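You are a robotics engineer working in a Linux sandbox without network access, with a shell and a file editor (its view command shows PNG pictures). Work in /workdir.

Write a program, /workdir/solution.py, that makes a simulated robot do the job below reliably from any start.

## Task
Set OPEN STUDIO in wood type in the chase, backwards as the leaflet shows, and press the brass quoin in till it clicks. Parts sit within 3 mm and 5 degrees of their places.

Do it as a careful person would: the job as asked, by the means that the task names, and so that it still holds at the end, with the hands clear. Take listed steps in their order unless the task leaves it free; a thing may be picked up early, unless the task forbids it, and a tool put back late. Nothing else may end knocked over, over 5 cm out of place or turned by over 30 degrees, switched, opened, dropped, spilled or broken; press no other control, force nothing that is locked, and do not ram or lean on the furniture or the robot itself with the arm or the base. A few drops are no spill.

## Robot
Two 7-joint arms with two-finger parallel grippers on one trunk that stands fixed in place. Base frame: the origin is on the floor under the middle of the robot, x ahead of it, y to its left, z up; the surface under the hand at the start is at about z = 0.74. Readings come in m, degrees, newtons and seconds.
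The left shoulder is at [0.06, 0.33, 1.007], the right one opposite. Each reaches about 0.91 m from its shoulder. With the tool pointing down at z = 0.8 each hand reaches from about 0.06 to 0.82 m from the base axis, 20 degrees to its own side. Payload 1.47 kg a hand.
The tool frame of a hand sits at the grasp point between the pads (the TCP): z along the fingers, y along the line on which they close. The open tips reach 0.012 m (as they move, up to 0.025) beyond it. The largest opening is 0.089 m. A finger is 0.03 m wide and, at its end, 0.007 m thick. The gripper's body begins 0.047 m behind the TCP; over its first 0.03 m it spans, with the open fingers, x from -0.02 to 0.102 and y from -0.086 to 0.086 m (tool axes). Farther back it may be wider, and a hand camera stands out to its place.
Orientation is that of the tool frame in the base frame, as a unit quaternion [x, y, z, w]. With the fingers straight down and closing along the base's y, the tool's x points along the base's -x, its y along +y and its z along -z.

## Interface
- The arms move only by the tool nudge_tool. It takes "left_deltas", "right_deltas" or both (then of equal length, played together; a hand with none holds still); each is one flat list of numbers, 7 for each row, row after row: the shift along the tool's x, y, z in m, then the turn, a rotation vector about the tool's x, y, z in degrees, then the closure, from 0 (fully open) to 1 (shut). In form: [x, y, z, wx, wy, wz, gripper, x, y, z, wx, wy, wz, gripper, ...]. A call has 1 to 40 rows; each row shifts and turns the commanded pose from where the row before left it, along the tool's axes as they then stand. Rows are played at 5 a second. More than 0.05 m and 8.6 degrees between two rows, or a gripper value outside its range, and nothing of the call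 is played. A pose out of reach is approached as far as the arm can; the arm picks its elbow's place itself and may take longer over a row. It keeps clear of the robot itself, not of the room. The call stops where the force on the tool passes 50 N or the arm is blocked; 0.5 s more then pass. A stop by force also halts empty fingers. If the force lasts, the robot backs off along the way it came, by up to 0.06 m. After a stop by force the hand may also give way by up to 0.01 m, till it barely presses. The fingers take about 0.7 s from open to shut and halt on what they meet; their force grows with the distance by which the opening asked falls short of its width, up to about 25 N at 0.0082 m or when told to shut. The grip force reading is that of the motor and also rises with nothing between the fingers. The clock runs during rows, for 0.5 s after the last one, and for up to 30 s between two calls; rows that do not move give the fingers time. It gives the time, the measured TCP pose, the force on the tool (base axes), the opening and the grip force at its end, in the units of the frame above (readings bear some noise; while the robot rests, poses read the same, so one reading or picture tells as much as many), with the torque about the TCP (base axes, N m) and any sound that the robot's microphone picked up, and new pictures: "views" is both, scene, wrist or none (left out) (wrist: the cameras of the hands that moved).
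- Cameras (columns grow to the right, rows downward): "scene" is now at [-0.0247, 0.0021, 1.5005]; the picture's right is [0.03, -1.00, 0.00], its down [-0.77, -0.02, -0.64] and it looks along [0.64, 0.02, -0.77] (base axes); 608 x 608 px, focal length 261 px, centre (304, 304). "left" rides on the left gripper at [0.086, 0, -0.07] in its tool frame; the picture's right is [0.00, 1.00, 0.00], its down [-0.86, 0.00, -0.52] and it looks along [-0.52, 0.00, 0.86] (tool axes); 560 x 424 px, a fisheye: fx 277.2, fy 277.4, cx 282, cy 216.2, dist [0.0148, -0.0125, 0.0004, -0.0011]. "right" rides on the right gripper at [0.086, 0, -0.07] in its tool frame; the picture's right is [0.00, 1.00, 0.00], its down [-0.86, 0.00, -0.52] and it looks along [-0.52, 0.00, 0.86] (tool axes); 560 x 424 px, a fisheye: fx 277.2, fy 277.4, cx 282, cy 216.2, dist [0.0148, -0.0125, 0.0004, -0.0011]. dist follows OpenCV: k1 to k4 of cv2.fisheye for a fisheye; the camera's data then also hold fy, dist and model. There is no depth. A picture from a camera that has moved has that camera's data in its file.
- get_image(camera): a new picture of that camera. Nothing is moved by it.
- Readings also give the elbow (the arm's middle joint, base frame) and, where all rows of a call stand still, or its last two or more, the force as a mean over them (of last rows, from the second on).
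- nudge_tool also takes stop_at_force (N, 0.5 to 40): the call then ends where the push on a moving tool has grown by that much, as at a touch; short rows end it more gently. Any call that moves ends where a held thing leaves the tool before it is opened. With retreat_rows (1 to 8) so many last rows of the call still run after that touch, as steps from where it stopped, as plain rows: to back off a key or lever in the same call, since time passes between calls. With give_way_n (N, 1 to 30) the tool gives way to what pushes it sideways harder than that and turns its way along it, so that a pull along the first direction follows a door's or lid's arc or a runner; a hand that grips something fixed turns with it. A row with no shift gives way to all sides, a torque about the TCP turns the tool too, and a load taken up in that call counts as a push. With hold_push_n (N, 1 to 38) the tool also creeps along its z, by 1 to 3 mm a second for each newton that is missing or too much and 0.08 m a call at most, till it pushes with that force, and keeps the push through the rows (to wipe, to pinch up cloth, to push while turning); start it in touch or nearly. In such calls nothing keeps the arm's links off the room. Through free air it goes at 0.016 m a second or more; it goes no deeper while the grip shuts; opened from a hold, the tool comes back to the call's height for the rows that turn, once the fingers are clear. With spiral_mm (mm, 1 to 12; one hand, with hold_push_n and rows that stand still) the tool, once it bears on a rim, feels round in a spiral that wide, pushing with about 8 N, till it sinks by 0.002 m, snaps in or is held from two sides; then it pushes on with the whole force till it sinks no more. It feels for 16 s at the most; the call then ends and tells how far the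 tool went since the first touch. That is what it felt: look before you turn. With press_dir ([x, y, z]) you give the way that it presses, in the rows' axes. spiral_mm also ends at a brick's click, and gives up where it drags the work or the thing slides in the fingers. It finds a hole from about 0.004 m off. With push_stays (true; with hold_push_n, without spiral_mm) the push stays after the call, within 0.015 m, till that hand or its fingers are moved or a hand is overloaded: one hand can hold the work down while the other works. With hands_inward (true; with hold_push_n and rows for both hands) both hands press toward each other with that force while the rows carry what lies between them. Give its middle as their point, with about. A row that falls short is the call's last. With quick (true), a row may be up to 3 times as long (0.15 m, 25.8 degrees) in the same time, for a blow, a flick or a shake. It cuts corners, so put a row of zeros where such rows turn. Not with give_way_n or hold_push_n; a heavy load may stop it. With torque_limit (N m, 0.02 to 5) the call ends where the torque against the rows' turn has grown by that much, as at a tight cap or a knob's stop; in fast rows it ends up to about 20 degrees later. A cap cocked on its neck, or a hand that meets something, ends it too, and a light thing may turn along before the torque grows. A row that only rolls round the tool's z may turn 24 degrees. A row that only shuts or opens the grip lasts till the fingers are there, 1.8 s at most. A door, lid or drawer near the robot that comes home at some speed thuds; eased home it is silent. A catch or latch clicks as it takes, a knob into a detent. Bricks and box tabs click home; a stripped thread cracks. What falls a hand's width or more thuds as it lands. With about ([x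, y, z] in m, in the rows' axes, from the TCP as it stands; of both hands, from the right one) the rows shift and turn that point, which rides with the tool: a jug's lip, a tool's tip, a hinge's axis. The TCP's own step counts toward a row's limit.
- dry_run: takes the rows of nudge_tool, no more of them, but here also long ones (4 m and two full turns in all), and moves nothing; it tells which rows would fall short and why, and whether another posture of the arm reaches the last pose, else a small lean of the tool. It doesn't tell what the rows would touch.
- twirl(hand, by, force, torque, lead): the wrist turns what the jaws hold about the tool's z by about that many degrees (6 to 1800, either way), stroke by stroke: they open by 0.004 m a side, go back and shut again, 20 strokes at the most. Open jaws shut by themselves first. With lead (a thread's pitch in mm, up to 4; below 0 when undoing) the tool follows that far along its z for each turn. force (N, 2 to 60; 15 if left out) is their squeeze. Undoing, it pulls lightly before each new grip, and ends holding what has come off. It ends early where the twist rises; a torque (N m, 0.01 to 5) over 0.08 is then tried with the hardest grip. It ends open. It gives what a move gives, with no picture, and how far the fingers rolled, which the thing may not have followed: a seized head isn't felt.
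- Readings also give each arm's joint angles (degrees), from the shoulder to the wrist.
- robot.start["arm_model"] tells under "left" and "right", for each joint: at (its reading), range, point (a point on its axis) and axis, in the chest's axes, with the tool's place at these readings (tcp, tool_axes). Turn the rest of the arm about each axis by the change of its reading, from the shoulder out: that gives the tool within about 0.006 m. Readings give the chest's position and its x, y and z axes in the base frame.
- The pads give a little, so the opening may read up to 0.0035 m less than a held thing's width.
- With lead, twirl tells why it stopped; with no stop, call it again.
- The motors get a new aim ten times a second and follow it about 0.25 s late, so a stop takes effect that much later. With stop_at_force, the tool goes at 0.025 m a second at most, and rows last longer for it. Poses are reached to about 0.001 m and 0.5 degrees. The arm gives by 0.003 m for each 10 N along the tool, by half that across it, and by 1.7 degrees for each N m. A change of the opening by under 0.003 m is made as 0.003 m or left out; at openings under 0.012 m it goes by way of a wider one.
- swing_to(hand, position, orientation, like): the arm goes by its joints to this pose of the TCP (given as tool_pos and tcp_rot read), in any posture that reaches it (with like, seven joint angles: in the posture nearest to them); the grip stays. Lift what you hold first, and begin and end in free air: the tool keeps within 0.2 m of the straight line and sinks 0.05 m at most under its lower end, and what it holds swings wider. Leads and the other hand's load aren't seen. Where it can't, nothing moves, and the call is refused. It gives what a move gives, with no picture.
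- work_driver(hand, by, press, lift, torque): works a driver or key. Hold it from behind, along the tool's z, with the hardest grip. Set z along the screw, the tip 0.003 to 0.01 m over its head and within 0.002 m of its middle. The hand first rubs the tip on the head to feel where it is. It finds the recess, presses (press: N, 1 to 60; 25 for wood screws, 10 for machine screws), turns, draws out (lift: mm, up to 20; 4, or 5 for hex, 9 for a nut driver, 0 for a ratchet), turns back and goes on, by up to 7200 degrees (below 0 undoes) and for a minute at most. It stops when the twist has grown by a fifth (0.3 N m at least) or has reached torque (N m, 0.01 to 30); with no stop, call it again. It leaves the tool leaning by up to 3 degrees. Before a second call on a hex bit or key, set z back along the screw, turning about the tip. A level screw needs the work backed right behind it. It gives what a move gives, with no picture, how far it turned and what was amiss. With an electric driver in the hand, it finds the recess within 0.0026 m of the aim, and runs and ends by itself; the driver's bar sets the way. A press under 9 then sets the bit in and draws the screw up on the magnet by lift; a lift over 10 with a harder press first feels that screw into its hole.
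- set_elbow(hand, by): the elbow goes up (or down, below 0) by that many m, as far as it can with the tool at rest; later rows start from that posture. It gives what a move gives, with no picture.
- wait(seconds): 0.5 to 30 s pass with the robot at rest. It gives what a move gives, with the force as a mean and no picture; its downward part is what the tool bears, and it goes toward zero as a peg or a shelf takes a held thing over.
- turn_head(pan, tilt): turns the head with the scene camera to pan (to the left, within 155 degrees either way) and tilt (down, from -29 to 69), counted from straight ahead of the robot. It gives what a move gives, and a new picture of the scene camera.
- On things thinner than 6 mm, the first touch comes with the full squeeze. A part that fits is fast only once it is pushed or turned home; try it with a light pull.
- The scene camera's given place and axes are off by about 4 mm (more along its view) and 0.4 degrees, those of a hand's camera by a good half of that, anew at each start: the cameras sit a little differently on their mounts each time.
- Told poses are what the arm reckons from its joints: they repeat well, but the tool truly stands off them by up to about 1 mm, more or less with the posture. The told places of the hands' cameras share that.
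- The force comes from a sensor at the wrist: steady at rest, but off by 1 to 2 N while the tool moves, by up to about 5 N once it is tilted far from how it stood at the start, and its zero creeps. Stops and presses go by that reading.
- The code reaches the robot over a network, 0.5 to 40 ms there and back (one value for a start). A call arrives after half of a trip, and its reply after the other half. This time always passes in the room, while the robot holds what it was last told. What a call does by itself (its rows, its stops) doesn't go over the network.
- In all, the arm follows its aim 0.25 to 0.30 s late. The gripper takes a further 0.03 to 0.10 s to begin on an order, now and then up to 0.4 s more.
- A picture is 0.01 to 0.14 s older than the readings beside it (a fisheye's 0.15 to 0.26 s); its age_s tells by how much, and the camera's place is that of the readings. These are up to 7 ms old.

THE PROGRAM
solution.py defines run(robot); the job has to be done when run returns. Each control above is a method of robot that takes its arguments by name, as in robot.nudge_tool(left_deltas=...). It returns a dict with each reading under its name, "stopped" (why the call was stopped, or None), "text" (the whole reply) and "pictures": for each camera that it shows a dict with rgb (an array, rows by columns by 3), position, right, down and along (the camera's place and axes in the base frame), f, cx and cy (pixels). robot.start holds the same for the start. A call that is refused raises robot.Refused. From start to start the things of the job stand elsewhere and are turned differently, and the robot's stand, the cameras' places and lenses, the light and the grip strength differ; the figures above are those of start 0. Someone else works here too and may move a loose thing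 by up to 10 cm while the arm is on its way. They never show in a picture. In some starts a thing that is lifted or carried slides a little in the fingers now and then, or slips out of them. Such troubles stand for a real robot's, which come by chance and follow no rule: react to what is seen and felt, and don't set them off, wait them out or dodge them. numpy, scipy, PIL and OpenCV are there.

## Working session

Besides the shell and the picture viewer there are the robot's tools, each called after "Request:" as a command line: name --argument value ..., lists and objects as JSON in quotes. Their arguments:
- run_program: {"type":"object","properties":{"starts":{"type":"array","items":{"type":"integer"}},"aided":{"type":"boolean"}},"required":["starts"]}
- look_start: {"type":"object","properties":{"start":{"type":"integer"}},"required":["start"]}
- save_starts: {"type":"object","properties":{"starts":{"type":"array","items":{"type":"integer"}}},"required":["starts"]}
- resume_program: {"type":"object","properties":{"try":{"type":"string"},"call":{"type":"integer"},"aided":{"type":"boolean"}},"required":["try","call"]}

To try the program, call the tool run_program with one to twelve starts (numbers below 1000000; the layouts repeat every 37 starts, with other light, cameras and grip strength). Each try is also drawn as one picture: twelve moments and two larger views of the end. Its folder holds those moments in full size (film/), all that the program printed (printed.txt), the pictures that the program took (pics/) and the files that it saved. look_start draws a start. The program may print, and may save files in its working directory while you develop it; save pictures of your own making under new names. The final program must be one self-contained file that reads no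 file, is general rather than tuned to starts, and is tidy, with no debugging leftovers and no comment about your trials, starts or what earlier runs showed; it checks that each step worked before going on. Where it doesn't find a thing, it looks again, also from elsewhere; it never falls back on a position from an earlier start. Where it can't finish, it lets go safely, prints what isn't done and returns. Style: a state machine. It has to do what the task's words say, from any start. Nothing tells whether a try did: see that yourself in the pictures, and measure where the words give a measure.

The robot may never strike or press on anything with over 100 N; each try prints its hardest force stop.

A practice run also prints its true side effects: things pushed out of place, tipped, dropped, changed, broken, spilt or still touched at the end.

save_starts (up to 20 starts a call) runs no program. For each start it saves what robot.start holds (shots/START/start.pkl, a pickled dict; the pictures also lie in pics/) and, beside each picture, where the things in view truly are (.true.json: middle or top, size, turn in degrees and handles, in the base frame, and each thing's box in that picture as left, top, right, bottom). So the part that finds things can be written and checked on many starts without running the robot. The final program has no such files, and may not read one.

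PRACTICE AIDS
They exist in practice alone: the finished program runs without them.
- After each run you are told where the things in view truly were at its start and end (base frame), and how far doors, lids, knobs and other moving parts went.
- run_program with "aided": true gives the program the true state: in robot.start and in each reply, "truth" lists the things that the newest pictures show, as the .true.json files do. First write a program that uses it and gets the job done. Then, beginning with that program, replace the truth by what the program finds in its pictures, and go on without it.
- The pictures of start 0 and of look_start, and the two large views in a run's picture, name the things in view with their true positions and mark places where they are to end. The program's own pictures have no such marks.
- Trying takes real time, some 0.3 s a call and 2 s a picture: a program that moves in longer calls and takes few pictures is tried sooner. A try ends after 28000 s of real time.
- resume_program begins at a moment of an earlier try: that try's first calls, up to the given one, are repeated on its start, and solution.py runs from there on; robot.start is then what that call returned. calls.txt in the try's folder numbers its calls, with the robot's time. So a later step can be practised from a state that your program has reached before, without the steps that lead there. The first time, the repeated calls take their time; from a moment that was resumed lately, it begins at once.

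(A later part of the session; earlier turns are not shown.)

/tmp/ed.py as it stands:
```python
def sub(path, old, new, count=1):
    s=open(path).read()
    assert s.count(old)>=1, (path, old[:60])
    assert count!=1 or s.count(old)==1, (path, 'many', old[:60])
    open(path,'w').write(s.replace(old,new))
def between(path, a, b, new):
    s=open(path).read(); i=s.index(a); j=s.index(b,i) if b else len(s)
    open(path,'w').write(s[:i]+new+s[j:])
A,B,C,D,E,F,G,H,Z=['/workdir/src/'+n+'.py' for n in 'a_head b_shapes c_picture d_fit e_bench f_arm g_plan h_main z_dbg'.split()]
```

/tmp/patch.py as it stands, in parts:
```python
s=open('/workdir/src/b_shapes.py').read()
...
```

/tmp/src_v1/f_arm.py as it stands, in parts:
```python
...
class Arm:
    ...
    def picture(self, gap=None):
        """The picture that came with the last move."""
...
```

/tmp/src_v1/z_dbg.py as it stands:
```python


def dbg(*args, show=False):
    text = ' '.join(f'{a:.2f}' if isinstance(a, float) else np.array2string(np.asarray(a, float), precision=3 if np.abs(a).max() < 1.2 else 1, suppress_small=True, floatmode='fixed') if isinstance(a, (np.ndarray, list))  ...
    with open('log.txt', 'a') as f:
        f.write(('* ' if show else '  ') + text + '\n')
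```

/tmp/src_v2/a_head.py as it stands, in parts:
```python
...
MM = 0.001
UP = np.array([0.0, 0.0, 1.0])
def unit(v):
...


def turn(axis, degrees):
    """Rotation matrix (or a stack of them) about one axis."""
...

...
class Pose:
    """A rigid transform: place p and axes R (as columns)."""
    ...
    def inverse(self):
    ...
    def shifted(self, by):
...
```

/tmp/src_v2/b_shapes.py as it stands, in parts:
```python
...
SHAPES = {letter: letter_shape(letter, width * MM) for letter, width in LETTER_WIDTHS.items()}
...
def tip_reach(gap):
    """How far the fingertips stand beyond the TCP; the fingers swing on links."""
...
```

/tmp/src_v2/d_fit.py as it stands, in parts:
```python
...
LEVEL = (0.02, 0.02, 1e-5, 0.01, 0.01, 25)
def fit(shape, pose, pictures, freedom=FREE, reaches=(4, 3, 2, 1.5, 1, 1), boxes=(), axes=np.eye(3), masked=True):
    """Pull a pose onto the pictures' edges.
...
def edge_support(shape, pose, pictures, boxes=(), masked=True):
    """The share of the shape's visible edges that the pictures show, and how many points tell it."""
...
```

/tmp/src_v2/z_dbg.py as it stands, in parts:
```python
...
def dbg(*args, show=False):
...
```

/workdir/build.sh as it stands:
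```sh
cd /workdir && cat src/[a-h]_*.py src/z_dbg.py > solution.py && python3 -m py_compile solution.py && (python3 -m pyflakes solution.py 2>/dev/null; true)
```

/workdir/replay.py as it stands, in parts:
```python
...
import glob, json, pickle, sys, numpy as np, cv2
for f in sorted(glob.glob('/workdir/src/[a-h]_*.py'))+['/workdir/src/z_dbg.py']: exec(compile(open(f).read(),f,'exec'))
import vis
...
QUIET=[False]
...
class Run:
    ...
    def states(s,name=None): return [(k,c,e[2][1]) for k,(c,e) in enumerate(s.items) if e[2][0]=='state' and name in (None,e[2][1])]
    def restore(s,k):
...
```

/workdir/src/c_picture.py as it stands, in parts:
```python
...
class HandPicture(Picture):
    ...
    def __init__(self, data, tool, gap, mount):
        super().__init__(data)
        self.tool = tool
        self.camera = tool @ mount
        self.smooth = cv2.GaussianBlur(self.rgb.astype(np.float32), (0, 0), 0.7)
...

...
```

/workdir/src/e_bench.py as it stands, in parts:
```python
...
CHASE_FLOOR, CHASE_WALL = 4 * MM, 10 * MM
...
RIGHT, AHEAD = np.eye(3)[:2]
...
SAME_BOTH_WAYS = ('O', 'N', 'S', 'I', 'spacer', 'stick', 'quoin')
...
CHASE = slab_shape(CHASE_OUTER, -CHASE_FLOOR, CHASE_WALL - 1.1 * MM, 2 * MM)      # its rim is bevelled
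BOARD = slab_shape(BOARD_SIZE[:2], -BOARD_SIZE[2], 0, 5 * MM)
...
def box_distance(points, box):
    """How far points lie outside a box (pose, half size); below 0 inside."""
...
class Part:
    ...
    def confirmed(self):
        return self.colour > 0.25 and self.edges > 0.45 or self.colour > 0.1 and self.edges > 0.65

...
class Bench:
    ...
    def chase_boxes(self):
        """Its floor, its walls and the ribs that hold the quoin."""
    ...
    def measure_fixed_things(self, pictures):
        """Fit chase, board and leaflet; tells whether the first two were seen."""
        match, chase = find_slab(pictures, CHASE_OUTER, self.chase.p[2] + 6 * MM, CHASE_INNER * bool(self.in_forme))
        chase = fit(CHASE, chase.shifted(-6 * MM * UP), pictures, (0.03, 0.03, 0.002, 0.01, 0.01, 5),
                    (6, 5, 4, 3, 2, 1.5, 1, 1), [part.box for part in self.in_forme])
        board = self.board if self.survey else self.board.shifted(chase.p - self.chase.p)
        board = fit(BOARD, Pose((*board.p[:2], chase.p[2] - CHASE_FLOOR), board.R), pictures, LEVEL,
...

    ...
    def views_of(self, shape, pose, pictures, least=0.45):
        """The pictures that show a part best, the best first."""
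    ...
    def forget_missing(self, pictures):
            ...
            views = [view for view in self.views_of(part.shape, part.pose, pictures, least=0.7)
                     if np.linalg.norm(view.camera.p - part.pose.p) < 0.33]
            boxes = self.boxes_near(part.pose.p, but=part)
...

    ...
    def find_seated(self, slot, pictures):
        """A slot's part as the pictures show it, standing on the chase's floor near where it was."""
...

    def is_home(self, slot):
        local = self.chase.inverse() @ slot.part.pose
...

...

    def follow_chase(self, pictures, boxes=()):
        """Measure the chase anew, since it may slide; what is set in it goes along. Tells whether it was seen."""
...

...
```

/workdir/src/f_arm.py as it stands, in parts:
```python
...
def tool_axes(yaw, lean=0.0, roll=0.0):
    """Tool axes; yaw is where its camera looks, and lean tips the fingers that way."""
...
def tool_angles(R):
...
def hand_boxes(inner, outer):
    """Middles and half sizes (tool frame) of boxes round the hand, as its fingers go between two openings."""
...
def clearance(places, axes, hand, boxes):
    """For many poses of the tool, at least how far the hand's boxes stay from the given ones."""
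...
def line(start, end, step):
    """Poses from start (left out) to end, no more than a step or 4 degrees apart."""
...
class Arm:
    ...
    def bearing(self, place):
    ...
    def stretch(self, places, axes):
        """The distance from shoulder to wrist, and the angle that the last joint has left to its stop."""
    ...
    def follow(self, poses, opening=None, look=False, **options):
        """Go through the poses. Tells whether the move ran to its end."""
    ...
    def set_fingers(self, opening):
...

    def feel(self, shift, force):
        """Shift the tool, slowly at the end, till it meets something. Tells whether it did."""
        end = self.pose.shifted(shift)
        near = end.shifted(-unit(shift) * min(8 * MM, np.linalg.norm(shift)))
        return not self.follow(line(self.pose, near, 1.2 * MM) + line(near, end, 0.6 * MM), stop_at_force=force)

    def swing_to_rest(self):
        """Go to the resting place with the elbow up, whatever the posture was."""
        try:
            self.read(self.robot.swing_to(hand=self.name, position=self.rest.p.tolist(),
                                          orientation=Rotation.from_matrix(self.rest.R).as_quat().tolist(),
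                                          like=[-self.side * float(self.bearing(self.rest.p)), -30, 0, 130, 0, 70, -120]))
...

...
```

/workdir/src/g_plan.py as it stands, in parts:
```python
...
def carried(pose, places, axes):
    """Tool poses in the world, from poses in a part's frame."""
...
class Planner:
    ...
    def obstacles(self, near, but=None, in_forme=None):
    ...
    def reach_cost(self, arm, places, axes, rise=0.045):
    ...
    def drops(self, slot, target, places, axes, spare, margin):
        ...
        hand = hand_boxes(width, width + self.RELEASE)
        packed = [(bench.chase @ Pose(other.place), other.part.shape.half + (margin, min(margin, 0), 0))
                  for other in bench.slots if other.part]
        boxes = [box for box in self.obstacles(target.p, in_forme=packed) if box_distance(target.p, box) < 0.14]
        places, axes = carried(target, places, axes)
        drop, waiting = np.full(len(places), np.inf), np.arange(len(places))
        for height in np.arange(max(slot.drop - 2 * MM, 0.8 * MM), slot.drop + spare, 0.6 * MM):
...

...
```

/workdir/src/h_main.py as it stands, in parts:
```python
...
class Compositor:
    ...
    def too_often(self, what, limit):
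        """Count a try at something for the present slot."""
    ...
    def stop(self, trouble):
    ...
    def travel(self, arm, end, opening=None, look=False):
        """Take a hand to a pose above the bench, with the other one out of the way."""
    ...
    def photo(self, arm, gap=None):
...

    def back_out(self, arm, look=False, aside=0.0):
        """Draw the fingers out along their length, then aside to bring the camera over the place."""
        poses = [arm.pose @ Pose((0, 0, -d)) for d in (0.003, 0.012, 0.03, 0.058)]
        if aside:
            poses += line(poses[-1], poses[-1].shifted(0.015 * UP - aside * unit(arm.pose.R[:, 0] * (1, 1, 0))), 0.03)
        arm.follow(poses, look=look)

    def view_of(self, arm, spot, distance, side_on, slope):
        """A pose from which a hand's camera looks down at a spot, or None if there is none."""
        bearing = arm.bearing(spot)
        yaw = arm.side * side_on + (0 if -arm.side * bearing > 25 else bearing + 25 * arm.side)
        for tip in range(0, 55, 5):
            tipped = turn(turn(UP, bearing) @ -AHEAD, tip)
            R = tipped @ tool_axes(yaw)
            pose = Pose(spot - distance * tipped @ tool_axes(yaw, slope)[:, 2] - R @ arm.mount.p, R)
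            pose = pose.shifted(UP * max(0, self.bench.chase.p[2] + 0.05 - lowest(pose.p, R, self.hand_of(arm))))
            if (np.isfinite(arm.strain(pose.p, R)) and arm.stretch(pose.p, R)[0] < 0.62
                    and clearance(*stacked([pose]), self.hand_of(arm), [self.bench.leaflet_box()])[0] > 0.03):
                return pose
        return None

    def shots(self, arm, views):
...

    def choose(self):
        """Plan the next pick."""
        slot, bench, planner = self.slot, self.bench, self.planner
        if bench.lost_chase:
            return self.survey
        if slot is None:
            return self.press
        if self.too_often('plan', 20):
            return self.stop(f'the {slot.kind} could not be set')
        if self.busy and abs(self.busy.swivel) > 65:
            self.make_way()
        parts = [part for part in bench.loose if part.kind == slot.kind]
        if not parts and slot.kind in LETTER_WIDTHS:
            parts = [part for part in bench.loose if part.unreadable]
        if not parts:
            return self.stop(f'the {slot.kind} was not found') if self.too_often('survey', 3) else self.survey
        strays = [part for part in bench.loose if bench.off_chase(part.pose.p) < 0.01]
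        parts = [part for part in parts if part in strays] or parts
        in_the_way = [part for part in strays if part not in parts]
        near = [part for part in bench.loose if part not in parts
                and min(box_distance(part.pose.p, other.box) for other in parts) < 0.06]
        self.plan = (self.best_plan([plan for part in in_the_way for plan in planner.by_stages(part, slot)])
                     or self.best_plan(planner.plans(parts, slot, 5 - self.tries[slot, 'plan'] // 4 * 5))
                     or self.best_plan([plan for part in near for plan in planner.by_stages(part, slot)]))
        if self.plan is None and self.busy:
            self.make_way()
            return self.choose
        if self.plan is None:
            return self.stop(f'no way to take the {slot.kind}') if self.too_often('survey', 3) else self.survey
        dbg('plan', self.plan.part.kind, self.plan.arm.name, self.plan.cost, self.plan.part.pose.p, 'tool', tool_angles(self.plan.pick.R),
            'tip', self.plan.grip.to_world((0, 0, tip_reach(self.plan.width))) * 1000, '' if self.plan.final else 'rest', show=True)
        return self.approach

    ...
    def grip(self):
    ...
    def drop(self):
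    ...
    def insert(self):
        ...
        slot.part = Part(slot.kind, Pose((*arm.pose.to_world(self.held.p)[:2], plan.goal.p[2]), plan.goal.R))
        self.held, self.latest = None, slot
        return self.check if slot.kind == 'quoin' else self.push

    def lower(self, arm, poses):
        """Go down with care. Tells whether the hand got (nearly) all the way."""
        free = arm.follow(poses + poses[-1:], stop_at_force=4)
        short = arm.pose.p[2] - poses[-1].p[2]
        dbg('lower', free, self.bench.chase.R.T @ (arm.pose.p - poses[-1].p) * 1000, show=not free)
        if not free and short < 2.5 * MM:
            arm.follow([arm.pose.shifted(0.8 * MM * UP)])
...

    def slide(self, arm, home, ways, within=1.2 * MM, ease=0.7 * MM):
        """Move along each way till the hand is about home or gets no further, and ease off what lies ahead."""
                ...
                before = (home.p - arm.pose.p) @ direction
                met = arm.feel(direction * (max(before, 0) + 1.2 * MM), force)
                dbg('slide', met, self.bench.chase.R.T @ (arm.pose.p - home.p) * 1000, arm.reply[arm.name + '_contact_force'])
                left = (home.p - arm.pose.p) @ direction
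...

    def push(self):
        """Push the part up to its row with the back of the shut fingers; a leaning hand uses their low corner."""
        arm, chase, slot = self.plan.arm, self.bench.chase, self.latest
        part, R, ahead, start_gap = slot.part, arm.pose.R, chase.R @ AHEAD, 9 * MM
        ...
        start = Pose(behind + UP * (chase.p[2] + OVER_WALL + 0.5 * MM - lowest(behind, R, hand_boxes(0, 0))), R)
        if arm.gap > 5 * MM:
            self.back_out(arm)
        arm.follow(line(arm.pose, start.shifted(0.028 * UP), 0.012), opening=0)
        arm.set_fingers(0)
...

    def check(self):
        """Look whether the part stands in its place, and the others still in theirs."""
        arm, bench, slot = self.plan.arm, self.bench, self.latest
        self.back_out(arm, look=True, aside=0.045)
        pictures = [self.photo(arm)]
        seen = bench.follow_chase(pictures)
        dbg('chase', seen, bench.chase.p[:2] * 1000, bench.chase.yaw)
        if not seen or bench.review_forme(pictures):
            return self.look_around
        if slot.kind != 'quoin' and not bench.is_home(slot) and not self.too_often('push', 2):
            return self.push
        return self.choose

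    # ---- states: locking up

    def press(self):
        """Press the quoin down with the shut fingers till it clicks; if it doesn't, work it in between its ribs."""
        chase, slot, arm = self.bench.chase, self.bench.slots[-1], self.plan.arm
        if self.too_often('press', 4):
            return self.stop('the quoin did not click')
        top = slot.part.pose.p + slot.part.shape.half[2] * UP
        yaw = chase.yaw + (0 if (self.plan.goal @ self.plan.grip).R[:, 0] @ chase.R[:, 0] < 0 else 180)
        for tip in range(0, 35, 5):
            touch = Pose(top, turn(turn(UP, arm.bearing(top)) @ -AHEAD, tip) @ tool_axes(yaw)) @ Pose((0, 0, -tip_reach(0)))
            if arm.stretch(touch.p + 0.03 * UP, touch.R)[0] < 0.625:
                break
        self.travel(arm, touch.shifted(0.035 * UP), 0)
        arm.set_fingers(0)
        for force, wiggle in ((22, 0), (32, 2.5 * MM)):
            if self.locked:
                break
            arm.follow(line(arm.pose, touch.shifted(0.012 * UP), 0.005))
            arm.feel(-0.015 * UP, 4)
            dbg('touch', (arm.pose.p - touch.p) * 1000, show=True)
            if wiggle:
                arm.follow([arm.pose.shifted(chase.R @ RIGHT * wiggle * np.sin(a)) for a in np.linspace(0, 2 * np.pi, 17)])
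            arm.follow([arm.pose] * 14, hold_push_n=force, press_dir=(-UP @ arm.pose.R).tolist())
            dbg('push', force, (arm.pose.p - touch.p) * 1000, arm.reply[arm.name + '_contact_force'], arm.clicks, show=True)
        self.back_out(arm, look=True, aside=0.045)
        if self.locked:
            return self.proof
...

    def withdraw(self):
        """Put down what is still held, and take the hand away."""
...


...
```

```bash
cd /workdir; cat > /tmp/z.py <<'EOF'
import sys; sys.path.insert(0,'/workdir')
from replay import *
QUIET[0]=True
for n in sys.argv[1:]:
    R=Run(n); C=R.restore(R.states('choose')[0][0]); b=C.bench; pics=b.survey
    out=[]
    for dz in np.arange(752,761,1):
        z=dz*MM
        ch=fit(CHASE,Pose((*b.chase.p[:2],z),b.chase.R),pics,LEVEL,(3,2,1.5,1,1))
        bo=fit(BOARD,Pose((*b.board.p[:2],z-CHASE_FLOOR),b.board.R),pics,LEVEL,(3,2,1.5,1,1))
        out.append('%d:%.2f/%.2f'%(dz,edge_support(CHASE,ch,pics)[0],edge_support(BOARD,bo,pics)[0]))
    zs=[]
    for sub in (pics[:6],pics[6:]):
        zs.append(fit(CHASE,b.chase,sub,(0.03,0.03,0.002,0.01,0.01,5),(3,2,1.5,1,1)).p*1000)
    print(n,'%.1f'%(b.chase.p[2]*1000),' '.join(out),zs)
EOF
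python3 /tmp/z.py 011_start2 011_start3 011_start4 011_start6 010_start0 010_start9
```

```text
011_start2 758.7 752:0.33/0.42 753:0.32/0.52 754:0.34/0.58 755:0.47/0.61 756:0.50/0.59 757:0.56/0.56 758:0.62/0.51 759:0.61/0.47 760:0.56/0.44 [array([ 541.61, -170.79,  756.96]), array([ 539.52, -168.6 ,  756.56])]
011_start3 754.8 752:0.50/0.57 753:0.58/0.61 754:0.67/0.64 755:0.70/0.65 756:0.64/0.62 757:0.54/0.56 758:0.46/0.49 759:0.40/0.44 760:0.35/0.41 [array([540.12, -69.35, 754.93]), array([539.08, -70.43, 756.06])]
011_start4 756.4 752:0.45/0.59 753:0.47/0.67 754:0.58/0.72 755:0.69/0.71 756:0.75/0.65 757:0.73/0.56 758:0.64/0.49 759:0.53/0.47 760:0.43/0.46 [array([ 590.49, -170.56,  755.99]), array([ 590.  , -169.91,  756.12])]
011_start6 755.9 752:0.47/0.59 753:0.52/0.65 754:0.61/0.70 755:0.70/0.71 756:0.72/0.67 757:0.66/0.58 758:0.55/0.49 759:0.46/0.44 760:0.40/0.42 [array([540.19, -70.13, 755.5 ]), array([539.57, -69.73, 755.89])]
010_start0 756.4 752:0.35/0.57 753:0.42/0.65 754:0.53/0.74 755:0.65/0.77 756:0.73/0.74 757:0.72/0.66 758:0.63/0.59 759:0.53/0.53 760:0.44/0.37 [array([590.19,  29.35, 755.83]), array([591.35,  30.36, 755.59])]
010_start9 755.6 752:0.50/0.59 753:0.54/0.62 754:0.64/0.65 755:0.71/0.64 756:0.71/0.58 757:0.64/0.50 758:0.53/0.42 759:0.44/0.37 760:0.38/0.36 [array([ 539.57, -120.07,  754.96]), array([ 539.46, -119.99,  756.35])]
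```

```bash
cd /workdir; cat runs/01*/log.txt | grep " forme " | awk '{c=$(NF-1); e=$NF; k=($1=="*")?$3:$2; n++; if (!((c>0.25&&e>0.45)||(c>0.1&&e>0.65))) {print FILENAME, k, c, e}} END {print n}' | awk '{printf "%s:%s/%s ", $2,$3,$4} END {print $1}'; echo; grep " forme E " runs/011_start4/log.txt | awk '{printf "%s/%s ", $(NF-1),$NF}'
```

```text
U:0.44/0.45 D:0.36/0.45 I:0.45/0.45 spacer:0.93/0.43 E:0.17/0.19 E:0.16/0.22 E:0.13/0.12 E:0.08/0.18 E:-0.22/0.33 E:0.13/0.15 E:0.30/0.25 E:0.20/0.21 E:0.17/0.12 E:0.12/0.25 E:0.08/0.37 E:0.15/0.15 E:0.11/0.15 E:0.14/0.20 E:0.19/0.18 E:0.26/0.22 E:0.07/0.35 E:0.09/0.10 E:0.26/0.22 E:0.27/0.22 :/ 1190

0.56/0.73 0.26/0.71 0.17/0.19 0.16/0.22 0.13/0.12 0.08/0.18 -0.22/0.33 0.13/0.15 0.30/0.25 0.20/0.21 0.17/0.12 0.12/0.25 0.08/0.37 0.15/0.15 0.11/0.15 0.14/0.20 0.19/0.18 0.26/0.22 0.07/0.35 0.09/0.10 0.26/0.22 0.27/0.22 
```

```bash
cd /workdir; grep -n -B8 -A6 "drop inf" runs/01*/log.txt | cut -c1-190 | head -60; cat > /tmp/dinf.py <<'EOF'
import sys; sys.path.insert(0,'/workdir')
from replay import *
R=Run(sys.argv[1])
for k,c,n in R.states('insert'):
    C=R.restore(k)
    if not np.isfinite(C.drop()):
        slot=C.slot; b=C.bench; g=C.held.inverse(); print(c,slot.kind,'grip',g.p*1000,tool_angles(g.R),'plan',C.plan.grip.p*1000,tool_angles(C.plan.grip.R))
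        w=2*SHAPES[slot.kind].half[1]; hand=hand_boxes(w,w+0.005); T=C.plan.goal@g
        names=[('loose',p.kind,p.box) for p in b.loose]+[('chase',i,x) for i,x in enumerate(b.chase_boxes())]+[('set',o.kind,(b.chase@Pose(o.place),o.part.shape.half+(-0.0014,-0.0014,0))) for o in b.slots if o.part]
        for h in (0.8,3,5):
            print(h,[(a,k2,round(clearance(T.p[None]+h*MM*UP,T.R[None],hand,[x])[0]*1000,1)) for a,k2,x in names if clearance(T.p[None]+h*MM*UP,T.R[None],hand,[x])[0]<0.004])
EOF
python3 /tmp/dinf.py 011_start4
```

```text
runs/010_start5/log.txt-232-  seen T [ 0.604 -0.598  0.000] -0.04 0.00 0.69 0.92
runs/010_start5/log.txt-233-  grip 182 52s
runs/010_start5/log.txt-234-  at pick [ 0.051 -0.177 -0.356] 
runs/010_start5/log.txt-235-  gap 0.00 [0.000 0.000 0.100]
runs/010_start5/log.txt-236-  carry 185 52s
runs/010_start5/log.txt-237-    follow 0.89 272
runs/010_start5/log.txt-238-  in hand [-0.117 -0.138 -0.011] [ 0.333 -0.113  0.154] 0.32 0.82 chase True [ 0.803 -0.588] -90.13
runs/010_start5/log.txt-239-  insert 186 52s
runs/010_start5/log.txt:240:* drop inf
runs/010_start5/log.txt-241-  set_aside 186 52s
runs/010_start5/log.txt-242-  lay_down 186 53s
runs/010_start5/log.txt-243-  laid [ 0.194 -0.039 -0.416]
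runs/010_start5/log.txt-244-  choose 190 53s
runs/010_start5/log.txt-245-* plan T right 0.06 [ 0.666 -0.310  0.764] tool [169.8  -0.0   0.0] tip [-4.0  0.0 -6.0] 
runs/010_start5/log.txt-246-  approach 191 54s
runs/010_start5/log.txt-247-  seen T [ 0.428 -0.056 -0.000] -0.12 0.00 0.69 0.82
runs/010_start5/log.txt-248-  grip 192 54s
runs/010_start5/log.txt-249-  at pick [ 0.307 -0.065 -0.025] 
runs/010_start5/log.txt-250-  gap 0.00 [ 0.100 -0.300  0.200]
runs/010_start5/log.txt-251-  carry 195 54s
runs/010_start5/log.txt-252-    follow 0.93 185
runs/010_start5/log.txt-253-  in hand [ 0.155 -0.038  0.036] [ 0.273  0.990 -0.057] 0.35 0.69 chase True [-0.446  0.065] -90.12
runs/010_start5/log.txt-254-  insert 196 54s
runs/010_start5/log.txt:255:* drop inf
runs/010_start5/log.txt-256-  set_aside 196 54s
runs/010_start5/log.txt-257-  lay_down 196 56s
runs/010_start5/log.txt-258-  laid [ 0.009 -0.531 -0.584]
runs/010_start5/log.txt-259-  choose 200 56s
runs/010_start5/log.txt-260-* plan T right 0.06 [ 0.666 -0.310  0.764] tool [170.0   0.0   0.0] tip [-4.0  0.0 -6.0] 
runs/010_start5/log.txt-261-  approach 201 57s
--
runs/010_start8/log.txt-191-  seen S [-0.7  1.4 -0.0] -0.48 0.00 0.71 0.82
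runs/010_start8/log.txt-192-  grip 153 49s
runs/010_start8/log.txt-193-  at pick [0.615 0.128 0.504] 
runs/010_start8/log.txt-194-  gap 0.10 [ 0.100 -0.100  0.200]
runs/010_start8/log.txt-195-  carry 156 49s
runs/010_start8/log.txt-196-    follow 0.84 263
runs/010_start8/log.txt-197-  in hand [-0.056  0.012  0.037] [-0.112 -0.821 -0.331] 0.54 0.68 chase True [-1.4  0.3] -90.06
runs/010_start8/log.txt-198-  insert 157 49s
runs/010_start8/log.txt:199:* drop inf
runs/010_start8/log.txt-200-  set_aside 157 49s
runs/010_start8/log.txt-201-  lay_down 157 50s
runs/010_start8/log.txt-202-  laid [ 0.287  0.179 -0.310]
runs/010_start8/log.txt-203-  choose 161 50s
runs/010_start8/log.txt-204-* plan S left 0.08 [0.577 0.310 0.764] tool [-89.5   0.0  -0.0] tip [-4.0  0.0 -6.0] 
runs/010_start8/log.txt-205-  approach 162 51s
runs/010_start8/log.txt-206-  seen S [-0.230 -0.032 -0.000] 0.10 0.00 0.72 0.74
runs/010_start8/log.txt-207-  grip 163 51s
runs/010_start8/log.txt-208-  at pick [ 0.735 -0.058  0.204] 
runs/010_start8/log.txt-209-  gap 0.10 [ 0.200 -0.300  0.400]
runs/010_start8/log.txt-210-  carry 166 51s
runs/010_start8/log.txt-211-    follow 0.84 264
runs/010_start8/log.txt-212-  in hand [0.271 0.031 0.056] [-0.187 -0.630 -0.039] 0.58 0.68 chase True [ 0.135 -0.047] -89.99
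runs/010_start8/log.txt-213-  insert 167 51s
runs/010_start8/log.txt:214:* drop inf
runs/010_start8/log.txt-215-  set_aside 167 51s
runs/010_start8/log.txt-216-  lay_down 167 53s
runs/010_start8/log.txt-217-  laid [ 0.069  0.041 -0.483]
runs/010_start8/log.txt-218-  choose 171 53s
runs/010_start8/log.txt-219-* plan S left 0.08 [0.577 0.310 0.764] tool [-89.4   0.0   0.0] tip [-4.0  0.0 -6.0] 
195 S grip [-3.57 -0.01 17.18] [-0.04  0.66  0.09] plan [-4.   -0.   17.96] [ 0. -0.  0.]
0.8 [('chase', 4, np.float64(1.3)), ('set', 'stick', np.float64(2.9))]
3 [('chase', 4, np.float64(1.3)), ('set', 'stick', np.float64(2.9))]
5 [('chase', 4, np.float64(1.3)), ('set', 'stick', np.float64(2.9))]
```

```bash
cd /workdir; rm -rf /tmp/src_v3; cp -r src /tmp/src_v3; cat > /tmp/e1.py <<'EOF'
import sys; sys.path.insert(0,'/tmp')
from ed import *
# picture remembers its mount
sub(C,"        self.tool = tool\n","        self.tool, self.mount = tool, mount\n")
# chase height: each camera for itself
between(E,"        chase = fit(CHASE, chase.shifted(-6 * MM * UP)","        board = self.board if self.survey",
'''        boxes, freedom = [part.box for part in self.in_forme], (0.03, 0.03, 0.002, 0.01, 0.01, 5)
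        chase = fit(CHASE, chase.shifted(-6 * MM * UP), pictures, freedom, (6, 5, 4, 3, 2, 1.5), boxes)
        # Two cameras never quite agree, which would show as a false height: each tells it by itself.
        z = np.mean([fit(CHASE, chase, list(own), freedom, boxes=boxes).p[2]
                     for _, own in itertools.groupby(pictures, lambda picture: picture.mount)])
        chase = fit(CHASE, Pose((*chase.p[:2], z), chase.R), pictures, LEVEL, (2, 1.5, 1, 1), boxes)
''')
sub(E,"np.linalg.norm(view.camera.p - part.pose.p) < 0.33]","np.linalg.norm(view.camera.p - part.pose.p) < 0.28]")
between(E,"    def is_home(self, slot):","    def follow_chase",
'''    def stands_at(self, slot, part, short=3 * MM, skew=4):
        """Whether a part stands in a slot, or no more than so far short of it and so many degrees askew."""
        local = self.chase.inverse() @ part.pose
        x, y, z = local.p - slot.place
        period = 180 if slot.kind in SAME_BOTH_WAYS else 360
        return (part.kind == slot.kind and part.pose.tilt < 3 and abs(x) < 5 * MM and -short < y < 3 * MM
                and abs(z) < 3 * MM and abs((local.yaw + period / 2) % period - period / 2) < skew)

    def review_forme(self, pictures):
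        """Measure the set parts anew. Gives the slots whose parts are in doubt."""
        doubts = []
        for slot in self.slots:
            if slot.part:
                views = self.views_of(slot.part.shape, slot.part.pose, pictures)
                part = self.find_seated(slot, views) if views else slot.part
                local = self.chase.inverse() @ part.pose
                dbg('  forme', slot.kind, (local.p - slot.place)[:2] * 1000, (local.yaw + 90) % 180 - 90, part.colour, part.edges, show=not slot.part.confirmed or not part.confirmed)
                if part.confirmed:
                    slot.part = part
                else:
                    doubts.append(slot)
        return doubts

''')
sub(E,"return self.colour > 0.25 and self.edges > 0.45 or self.colour > 0.1 and self.edges > 0.65",
      "return self.colour > 0.25 and self.edges > (0.4 if self.colour > 0.35 else 0.45) or self.colour > 0.1 and self.edges > 0.65")
sub(E,"return self.colour > 0.25 and self.edges > (0.4 if self.colour > 0.35 else 0.45) or self.colour > 0.1 and self.edges > 0.65",
      "return self.colour > 0.25 and self.edges > 0.45 or self.colour > 0.1 and self.edges > 0.65")
# margins for all obstacles
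between(G,"        packed = [(bench.chase @ Pose(other.place)","        places, axes = carried(target, places, axes)\n        drop,",
'''        packed = [(bench.chase @ Pose(other.place), other.part.shape.half) for other in bench.slots if other.part]
        boxes = [(pose, half + (margin, min(margin, 0), 0)) for pose, half in self.obstacles(target.p, in_forme=packed)
                 if box_distance(target.p, (pose, half)) < 0.14]
''')
# feel: take back what the arm was kept from going
between(F,"    def feel(self","    def swing_to_rest",
'''    def feel(self, shift, force):
        """Shift the tool, slowly at the end, till it meets something."""
        end = self.pose.shifted(shift)
        near = end.shifted(-unit(shift) * min(8 * MM, np.linalg.norm(shift)))
        if self.follow(line(self.pose, near, 1.2 * MM) + line(near, end, 0.6 * MM), stop_at_force=force):
            # The arm still aims at the end and would spring there once it's free: take that back.
            lag = (end.p - self.pose.p) @ unit(shift)
            if lag > 0.8 * MM:
                self.follow([self.pose.shifted(-lag * unit(shift))])

''')
sub(H,"                met = arm.feel(","                arm.feel(")
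sub(H,"dbg('slide', met, ","dbg('slide', bool(arm.reply['stopped']), ")
sub(H,"def slide(self, arm, home, ways, within=1.2 * MM,","def slide(self, arm, home, ways, within=1.5 * MM,")
between(H,"    def back_out(self","    def view_of",
'''    def back_out(self, arm, look=False, aside=0.0):
        """Draw the fingers out along their length, then aside to bring the camera over the place."""
        poses = [arm.pose @ Pose((0, 0, -d)) for d in (0.003, 0.009, 0.018, 0.034, 0.058)]
        if aside:
            poses += line(poses[-1], poses[-1].shifted(0.015 * UP - aside * unit(arm.pose.R[:, 0] * (1, 1, 0))), 0.03)
        arm.follow(poses, look=look)

    def fingers_over(self, point):
        """Bring shut fingers over a point in the chase, square with it. Gives their pose with the tips at the point."""
        options = []
        for arm, flip, tip in itertools.product(self.arms, (0, 180), range(0, 35, 5)):
            R = turn(turn(UP, arm.bearing(point)) @ -AHEAD, tip) @ tool_axes(self.bench.chase.yaw + flip)
            pose = Pose(point, R) @ Pose((0, 0, -tip_reach(0)))
            cost = self.planner.reach_cost(arm, pose.p, R) + 0.08 * tip + (arm is not self.busy) - 0.2 * np.sum(R * arm.pose.R)
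            options.append((cost, arm, pose))
        _, arm, pose = min(options, key=lambda option: option[0])
        self.travel(arm, pose.shifted(0.04 * UP), 0)
        arm.set_fingers(0)
        return pose

''')
between(H,"    def choose(self):","        if self.busy and abs(self.busy.swivel)",
'''    def choose(self):
        """Decide on the next step."""
        slot, bench = self.slot, self.bench
        if bench.lost_chase:
            return self.survey
        if slot is None:
            return self.proof if self.locked else self.press
        if self.too_often('plan', 20):
            return self.stop(f'the {slot.kind} could not be set')
        later = [other for other in bench.slots[bench.slots.index(slot):] if other.part]
        short, skew = (3 * MM, 4) if later or slot.kind == 'quoin' else (25 * MM, 10)
        for part in bench.loose:
            if bench.stands_at(slot, part, short, skew) and not self.too_often('take over', 1):
                bench.loose.remove(part)
                slot.part, self.latest = part, slot
                dbg('take over', slot.kind, show=True)
                if later or slot.kind == 'quoin':
                    return self.choose
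                self.fingers_over(part.pose.p + 0.01 * UP)
                return self.push
        if self.locked or any(other.kind == 'stick' for other in later):
            return self.stop(f'the {slot.kind} is not right and is shut in') if self.too_often('survey', 1) else self.survey
        for other in later:
            bench.loose.append(other.part)
            other.part = None
        return self.plan_pick

    def plan_pick(self):
        """Plan how to take the next part; first what lies in the chase and doesn't belong there."""
        slot, bench, planner = self.slot, self.bench, self.planner
''')
between(H,"        self.held, self.latest = None, slot\n","    def lower(self",
'''        self.held, self.latest = None, slot
        if slot.kind == 'quoin':
            return self.check
        if slot.short:
            arm.follow([arm.pose.shifted(self.bench.chase.R @ (-1.5 * MM, 0, 1 * MM))])
        self.back_out(arm)
        return self.push

''')
sub(H,"arm, chase, slot = self.plan.arm, self.bench.chase, self.latest","arm, chase, slot = self.busy, self.bench.chase, self.latest")
sub(H,"        if arm.gap > 5 * MM:\n            self.back_out(arm)\n","")
between(H,"    def check(self):","    def withdraw",
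'''    def check(self):
        """Look whether the part stands in its place, and the others still in theirs."""
        arm, bench, slot = self.busy, self.bench, self.latest
        self.back_out(arm, look=True, aside=0.045)
        pictures, self.spot = [self.photo(arm)], bench.chase.p
        seen = bench.follow_chase(pictures)
        dbg('chase', seen, bench.chase.p[:2] * 1000, bench.chase.yaw)
        if not seen or bench.review_forme(pictures):
            return self.look_around
        if slot.kind != 'quoin' and not bench.stands_at(slot, slot.part) and not self.too_often('push', 2):
            return self.push
        return self.choose

    # ---- states: locking up

    def press(self):
        """Press the quoin down with the shut fingers till it clicks; if it doesn't, it has to be set anew."""
        slot = self.bench.slots[-1]
        if self.too_often('press', 5):
            return self.stop('the quoin did not click')
        touch = self.fingers_over(slot.part.pose.p + slot.part.shape.half[2] * UP)
        arm, self.latest = self.busy, slot
        arm.follow(line(arm.pose, touch.shifted(0.012 * UP), 0.005))
        arm.feel(-0.015 * UP, 4)
        dbg('touch', (arm.pose.p - touch.p) * 1000, tool_angles(touch.R), show=True)
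        for force in (22, 32):
            arm.follow([arm.pose] * 14, hold_push_n=force, press_dir=(-UP @ arm.pose.R).tolist())
            dbg('push', force, (arm.pose.p - touch.p) * 1000, arm.reply[arm.name + '_contact_force'], arm.clicks, show=True)
            if self.locked:
                return self.check
        self.back_out(arm)
        self.spot, slot.part = slot.part.pose.p, None
        self.tries[slot, 'take over'] += 1
        return self.look_around

    def proof(self):
        """The forme is locked: does every part stand in its place?"""
        wrong = [slot.kind for slot in self.bench.slots if not self.bench.stands_at(slot, slot.part)]
        return self.stop(f'out of place: {", ".join(wrong)}') if wrong else self.withdraw

''')
EOF
python3 /tmp/e1.py && sh build.sh; grep -n "is_home" -r src /tmp/*.py | head
```

```text
/tmp/e1.py:15:between(E,"    def is_home(self, slot):","    def follow_chase",
```

```bash
cd /workdir; cat > /tmp/t1.py <<'EOF'
import sys; sys.path.insert(0,'/workdir')
from replay import *
R=Run('011_start2')
ks=R.states('choose')
C=R.restore(ks[0][0]); b=C.bench; pics=b.survey
for p in pics: print(hasattr(p,'mount'),end=' ')
for i,p in enumerate(pics): p.mount=pics[0 if i<6 else 6].mount
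b.measure_fixed_things(pics)
k=[k for k,c,n in R.states('look_around')][-1]
k2=[k3 for k3,c,n in ks if k3>k][0]
C=R.restore(k2)
try: print(C.choose())
except End: print('end')
print([ (s.kind,bool(s.part)) for s in C.bench.slots])
for n in ('010_start5','010_start0','010_start8'):
    R=Run(n); C=R.restore(R.states('press')[0][0])
    C.travel=lambda arm,p,o: print(arm.name,tool_angles(p.R),'was',C.busy.name,tool_angles(C.busy.pose.R),arm.stretch(p.p,p.R))
    C.fingers_over(C.bench.slots[-1].part.pose.p+0.011*UP)
    R=Run(n); C=R.restore(R.states('proof')[0][0]); print(C.proof(), C.trouble)
EOF
python3 /tmp/t1.py; python3 /tmp/dinf.py 011_start4; time python3 /tmp/plan.py 1 7 2>&1 | tail -32
```

```text
True True True True True True True True True True True True fixed 0.97 [ 539.89 -170.79  756.76] -89.88 [ 604.79 -168.73  752.75] 0.55 0.57
take over stick
<bound method Compositor.push of <replay.Compositor object at 0x7f26ada25f90>>
[('spacer', True), ('O', True), ('P', True), ('E', True), ('N', True), ('spacer', True), ('stick', True), ('S', False), ('T', False), ('U', False), ('D', False), ('I', False), ('O', False), ('stick', False), ('quoin', False)]
right [89.78 -0.    0.  ] was right [90.16  0.57  0.24] (np.float64(0.5601792987541366), np.float64(65.4301450159477))
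<bound method Compositor.withdraw of <replay.Compositor object at 0x7f26ada375c0>> None
left [89.89 -0.    0.  ] was left [90.16 -0.16  0.16] (np.float64(0.49255622437299995), np.float64(122.18825986698826))
<bound method Compositor.withdraw of <replay.Compositor object at 0x7f26ad7f57f0>> None
right [-90.25  -0.     0.  ] was right [-90.32   0.89   0.08] (np.float64(0.45654925251902173), np.float64(126.25641653429317))
<bound method Compositor.withdraw of <replay.Compositor object at 0x7f26ad74e360>> None
P:0.77 O:0.76 S:0.75 N:0.71 E:0.70 I:0.71 T:0.71 U:0.72 O:0.78 D:0.74 spacer/90:0.84 stick:0.81 stick:0.89 spacer:0.86 quoin:0.61 25s
start 1 True [-0.22 -0.25] 0.7553584072832027 [65.11  0.04 -4.01] 15
  spacer left  cost 2.7 n 8 at [0.66 0.07] tip [-6.  0.  2.] ang [-85.  -0.  -0.] open 7 drop 0.8 t 1.0 
  O      left  cost 0.1 n 16 at [0.49 0.23] tip [-2.   0.  -4.5] ang [-166.    0.   -0.] open 14 drop 0.8 t 2.1 
  P      left  cost 0.8 n 3 at [0.43 0.34] tip [-4.  0. -6.] ang [-168.    0.   -0.] open 14 drop 0.8 t 1.0 
  E      left  cost 0.1 n 4 at [ 0.41 -0.13] tip [-6.  0. -6.] ang [-107.    0.   -0.] open 14 drop 0.8 t 0.9 
  N      left  cost 0.1 n 4 at [0.56 0.48] tip [-2.   0.  -4.5] ang [-51.   0.   0.] open 14 drop 0.8 t 0.9 
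  spacer left  cost 10.8 n 12 at [ 0.43 -0.3 ] tip [2. 0. 5.] ang [-24.  15.  -0.] open 14 drop -1.0 t 3.8 ('REST', array([ 0.36, -0.16]), 20, array([ 50., -55.,  -0.]))
  spacer left  cost 1.5 n 8 at [ 0.36 -0.16] tip [-8.   0.   0.5] ang [50. -0.  0.] open 14 drop 2.0 t 1.2 
  stick  right cost 2.2 n 12 at [ 0.63 -0.28] tip [0.  0.  3.5] ang [-70.  -0.   0.] open 14 drop 12.2 t 2.8 
  S      left  cost 0.1 n 2 at [0.48 0.45] tip [-6.  0. -6.] ang [-157.   -0.    0.] open 14 drop 0.8 t 1.0 
  T      right cost 0.1 n 4 at [ 0.59 -0.1 ] tip [-4.  0. -6.] ang [-126.   -0.    0.] open 14 drop 0.8 t 1.3 
  U      right cost 0.1 n 4 at [ 0.46 -0.21] tip [-4.  0. -6.] ang [-73.  -0.  -0.] open 14 drop 0.8 t 1.2 
  D      left  cost 0.1 n 2 at [0.7  0.35] tip [-4.  0. -6.] ang [-35.   0.  -0.] open 14 drop 0.8 t 0.4 
  I      left  cost 0.3 n 8 at [ 0.4  -0.05] tip [-12.   0.  -6.] ang [17. -0.  0.] open 14 drop 0.8 t 2.9 
  O      left  cost 0.5 n 8 at [0.41 0.03] tip [-2.   0.  -1.5] ang [119.  -0.  -0.] open 14 drop 2.0 t 1.9 
  stick  left  cost 2.2 n 4 at [0.67 0.22] tip [0.  0.  3.5] ang [-77.   0.   0.] open 14 drop 12.2 t 1.7 
  quoin  right cost 2.2 n 4 at [ 0.7  -0.12] tip [0. 0. 4.] ang [41. -0.  0.] open 14 drop 4.6 t 2.2 
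Traceback (most recent call last):
  File "/tmp/plan.py", line 6, in <module>
    B,P,T,i=bench_of(s); B.discover(P)
            ~~~~~~~~^^^
  File "/workdir/dev.py", line 34, in bench_of
    P,T,M=pictures(s); sc=Picture(vis.load(sorted(glob.glob(f'/workdir/runs/007_start{s}/pics/*_scene.png'))[-1]))
          ~~~~~~~~^^^
  File "/workdir/dev.py", line 23, in pictures
    D,T=survey(s); M={a:find_mount([(d,t) for c,d,t in D if c==a],NOM) for a in('left','right')}
        ~~~~~~^^^
  File "/workdir/dev.py", line 7, in survey
    d=f'/workdir/runs/{run}_start{s}/'; log=json.load(open(d+'log.json'))[1:]
                                                      ~~~~^^^^^^^^^^^^^^
FileNotFoundError: [Errno 2] No such file or directory: '/workdir/runs/007_start7/log.json'
real	0m51.484s
user	0m45.990s
sys	0m5.641s
```

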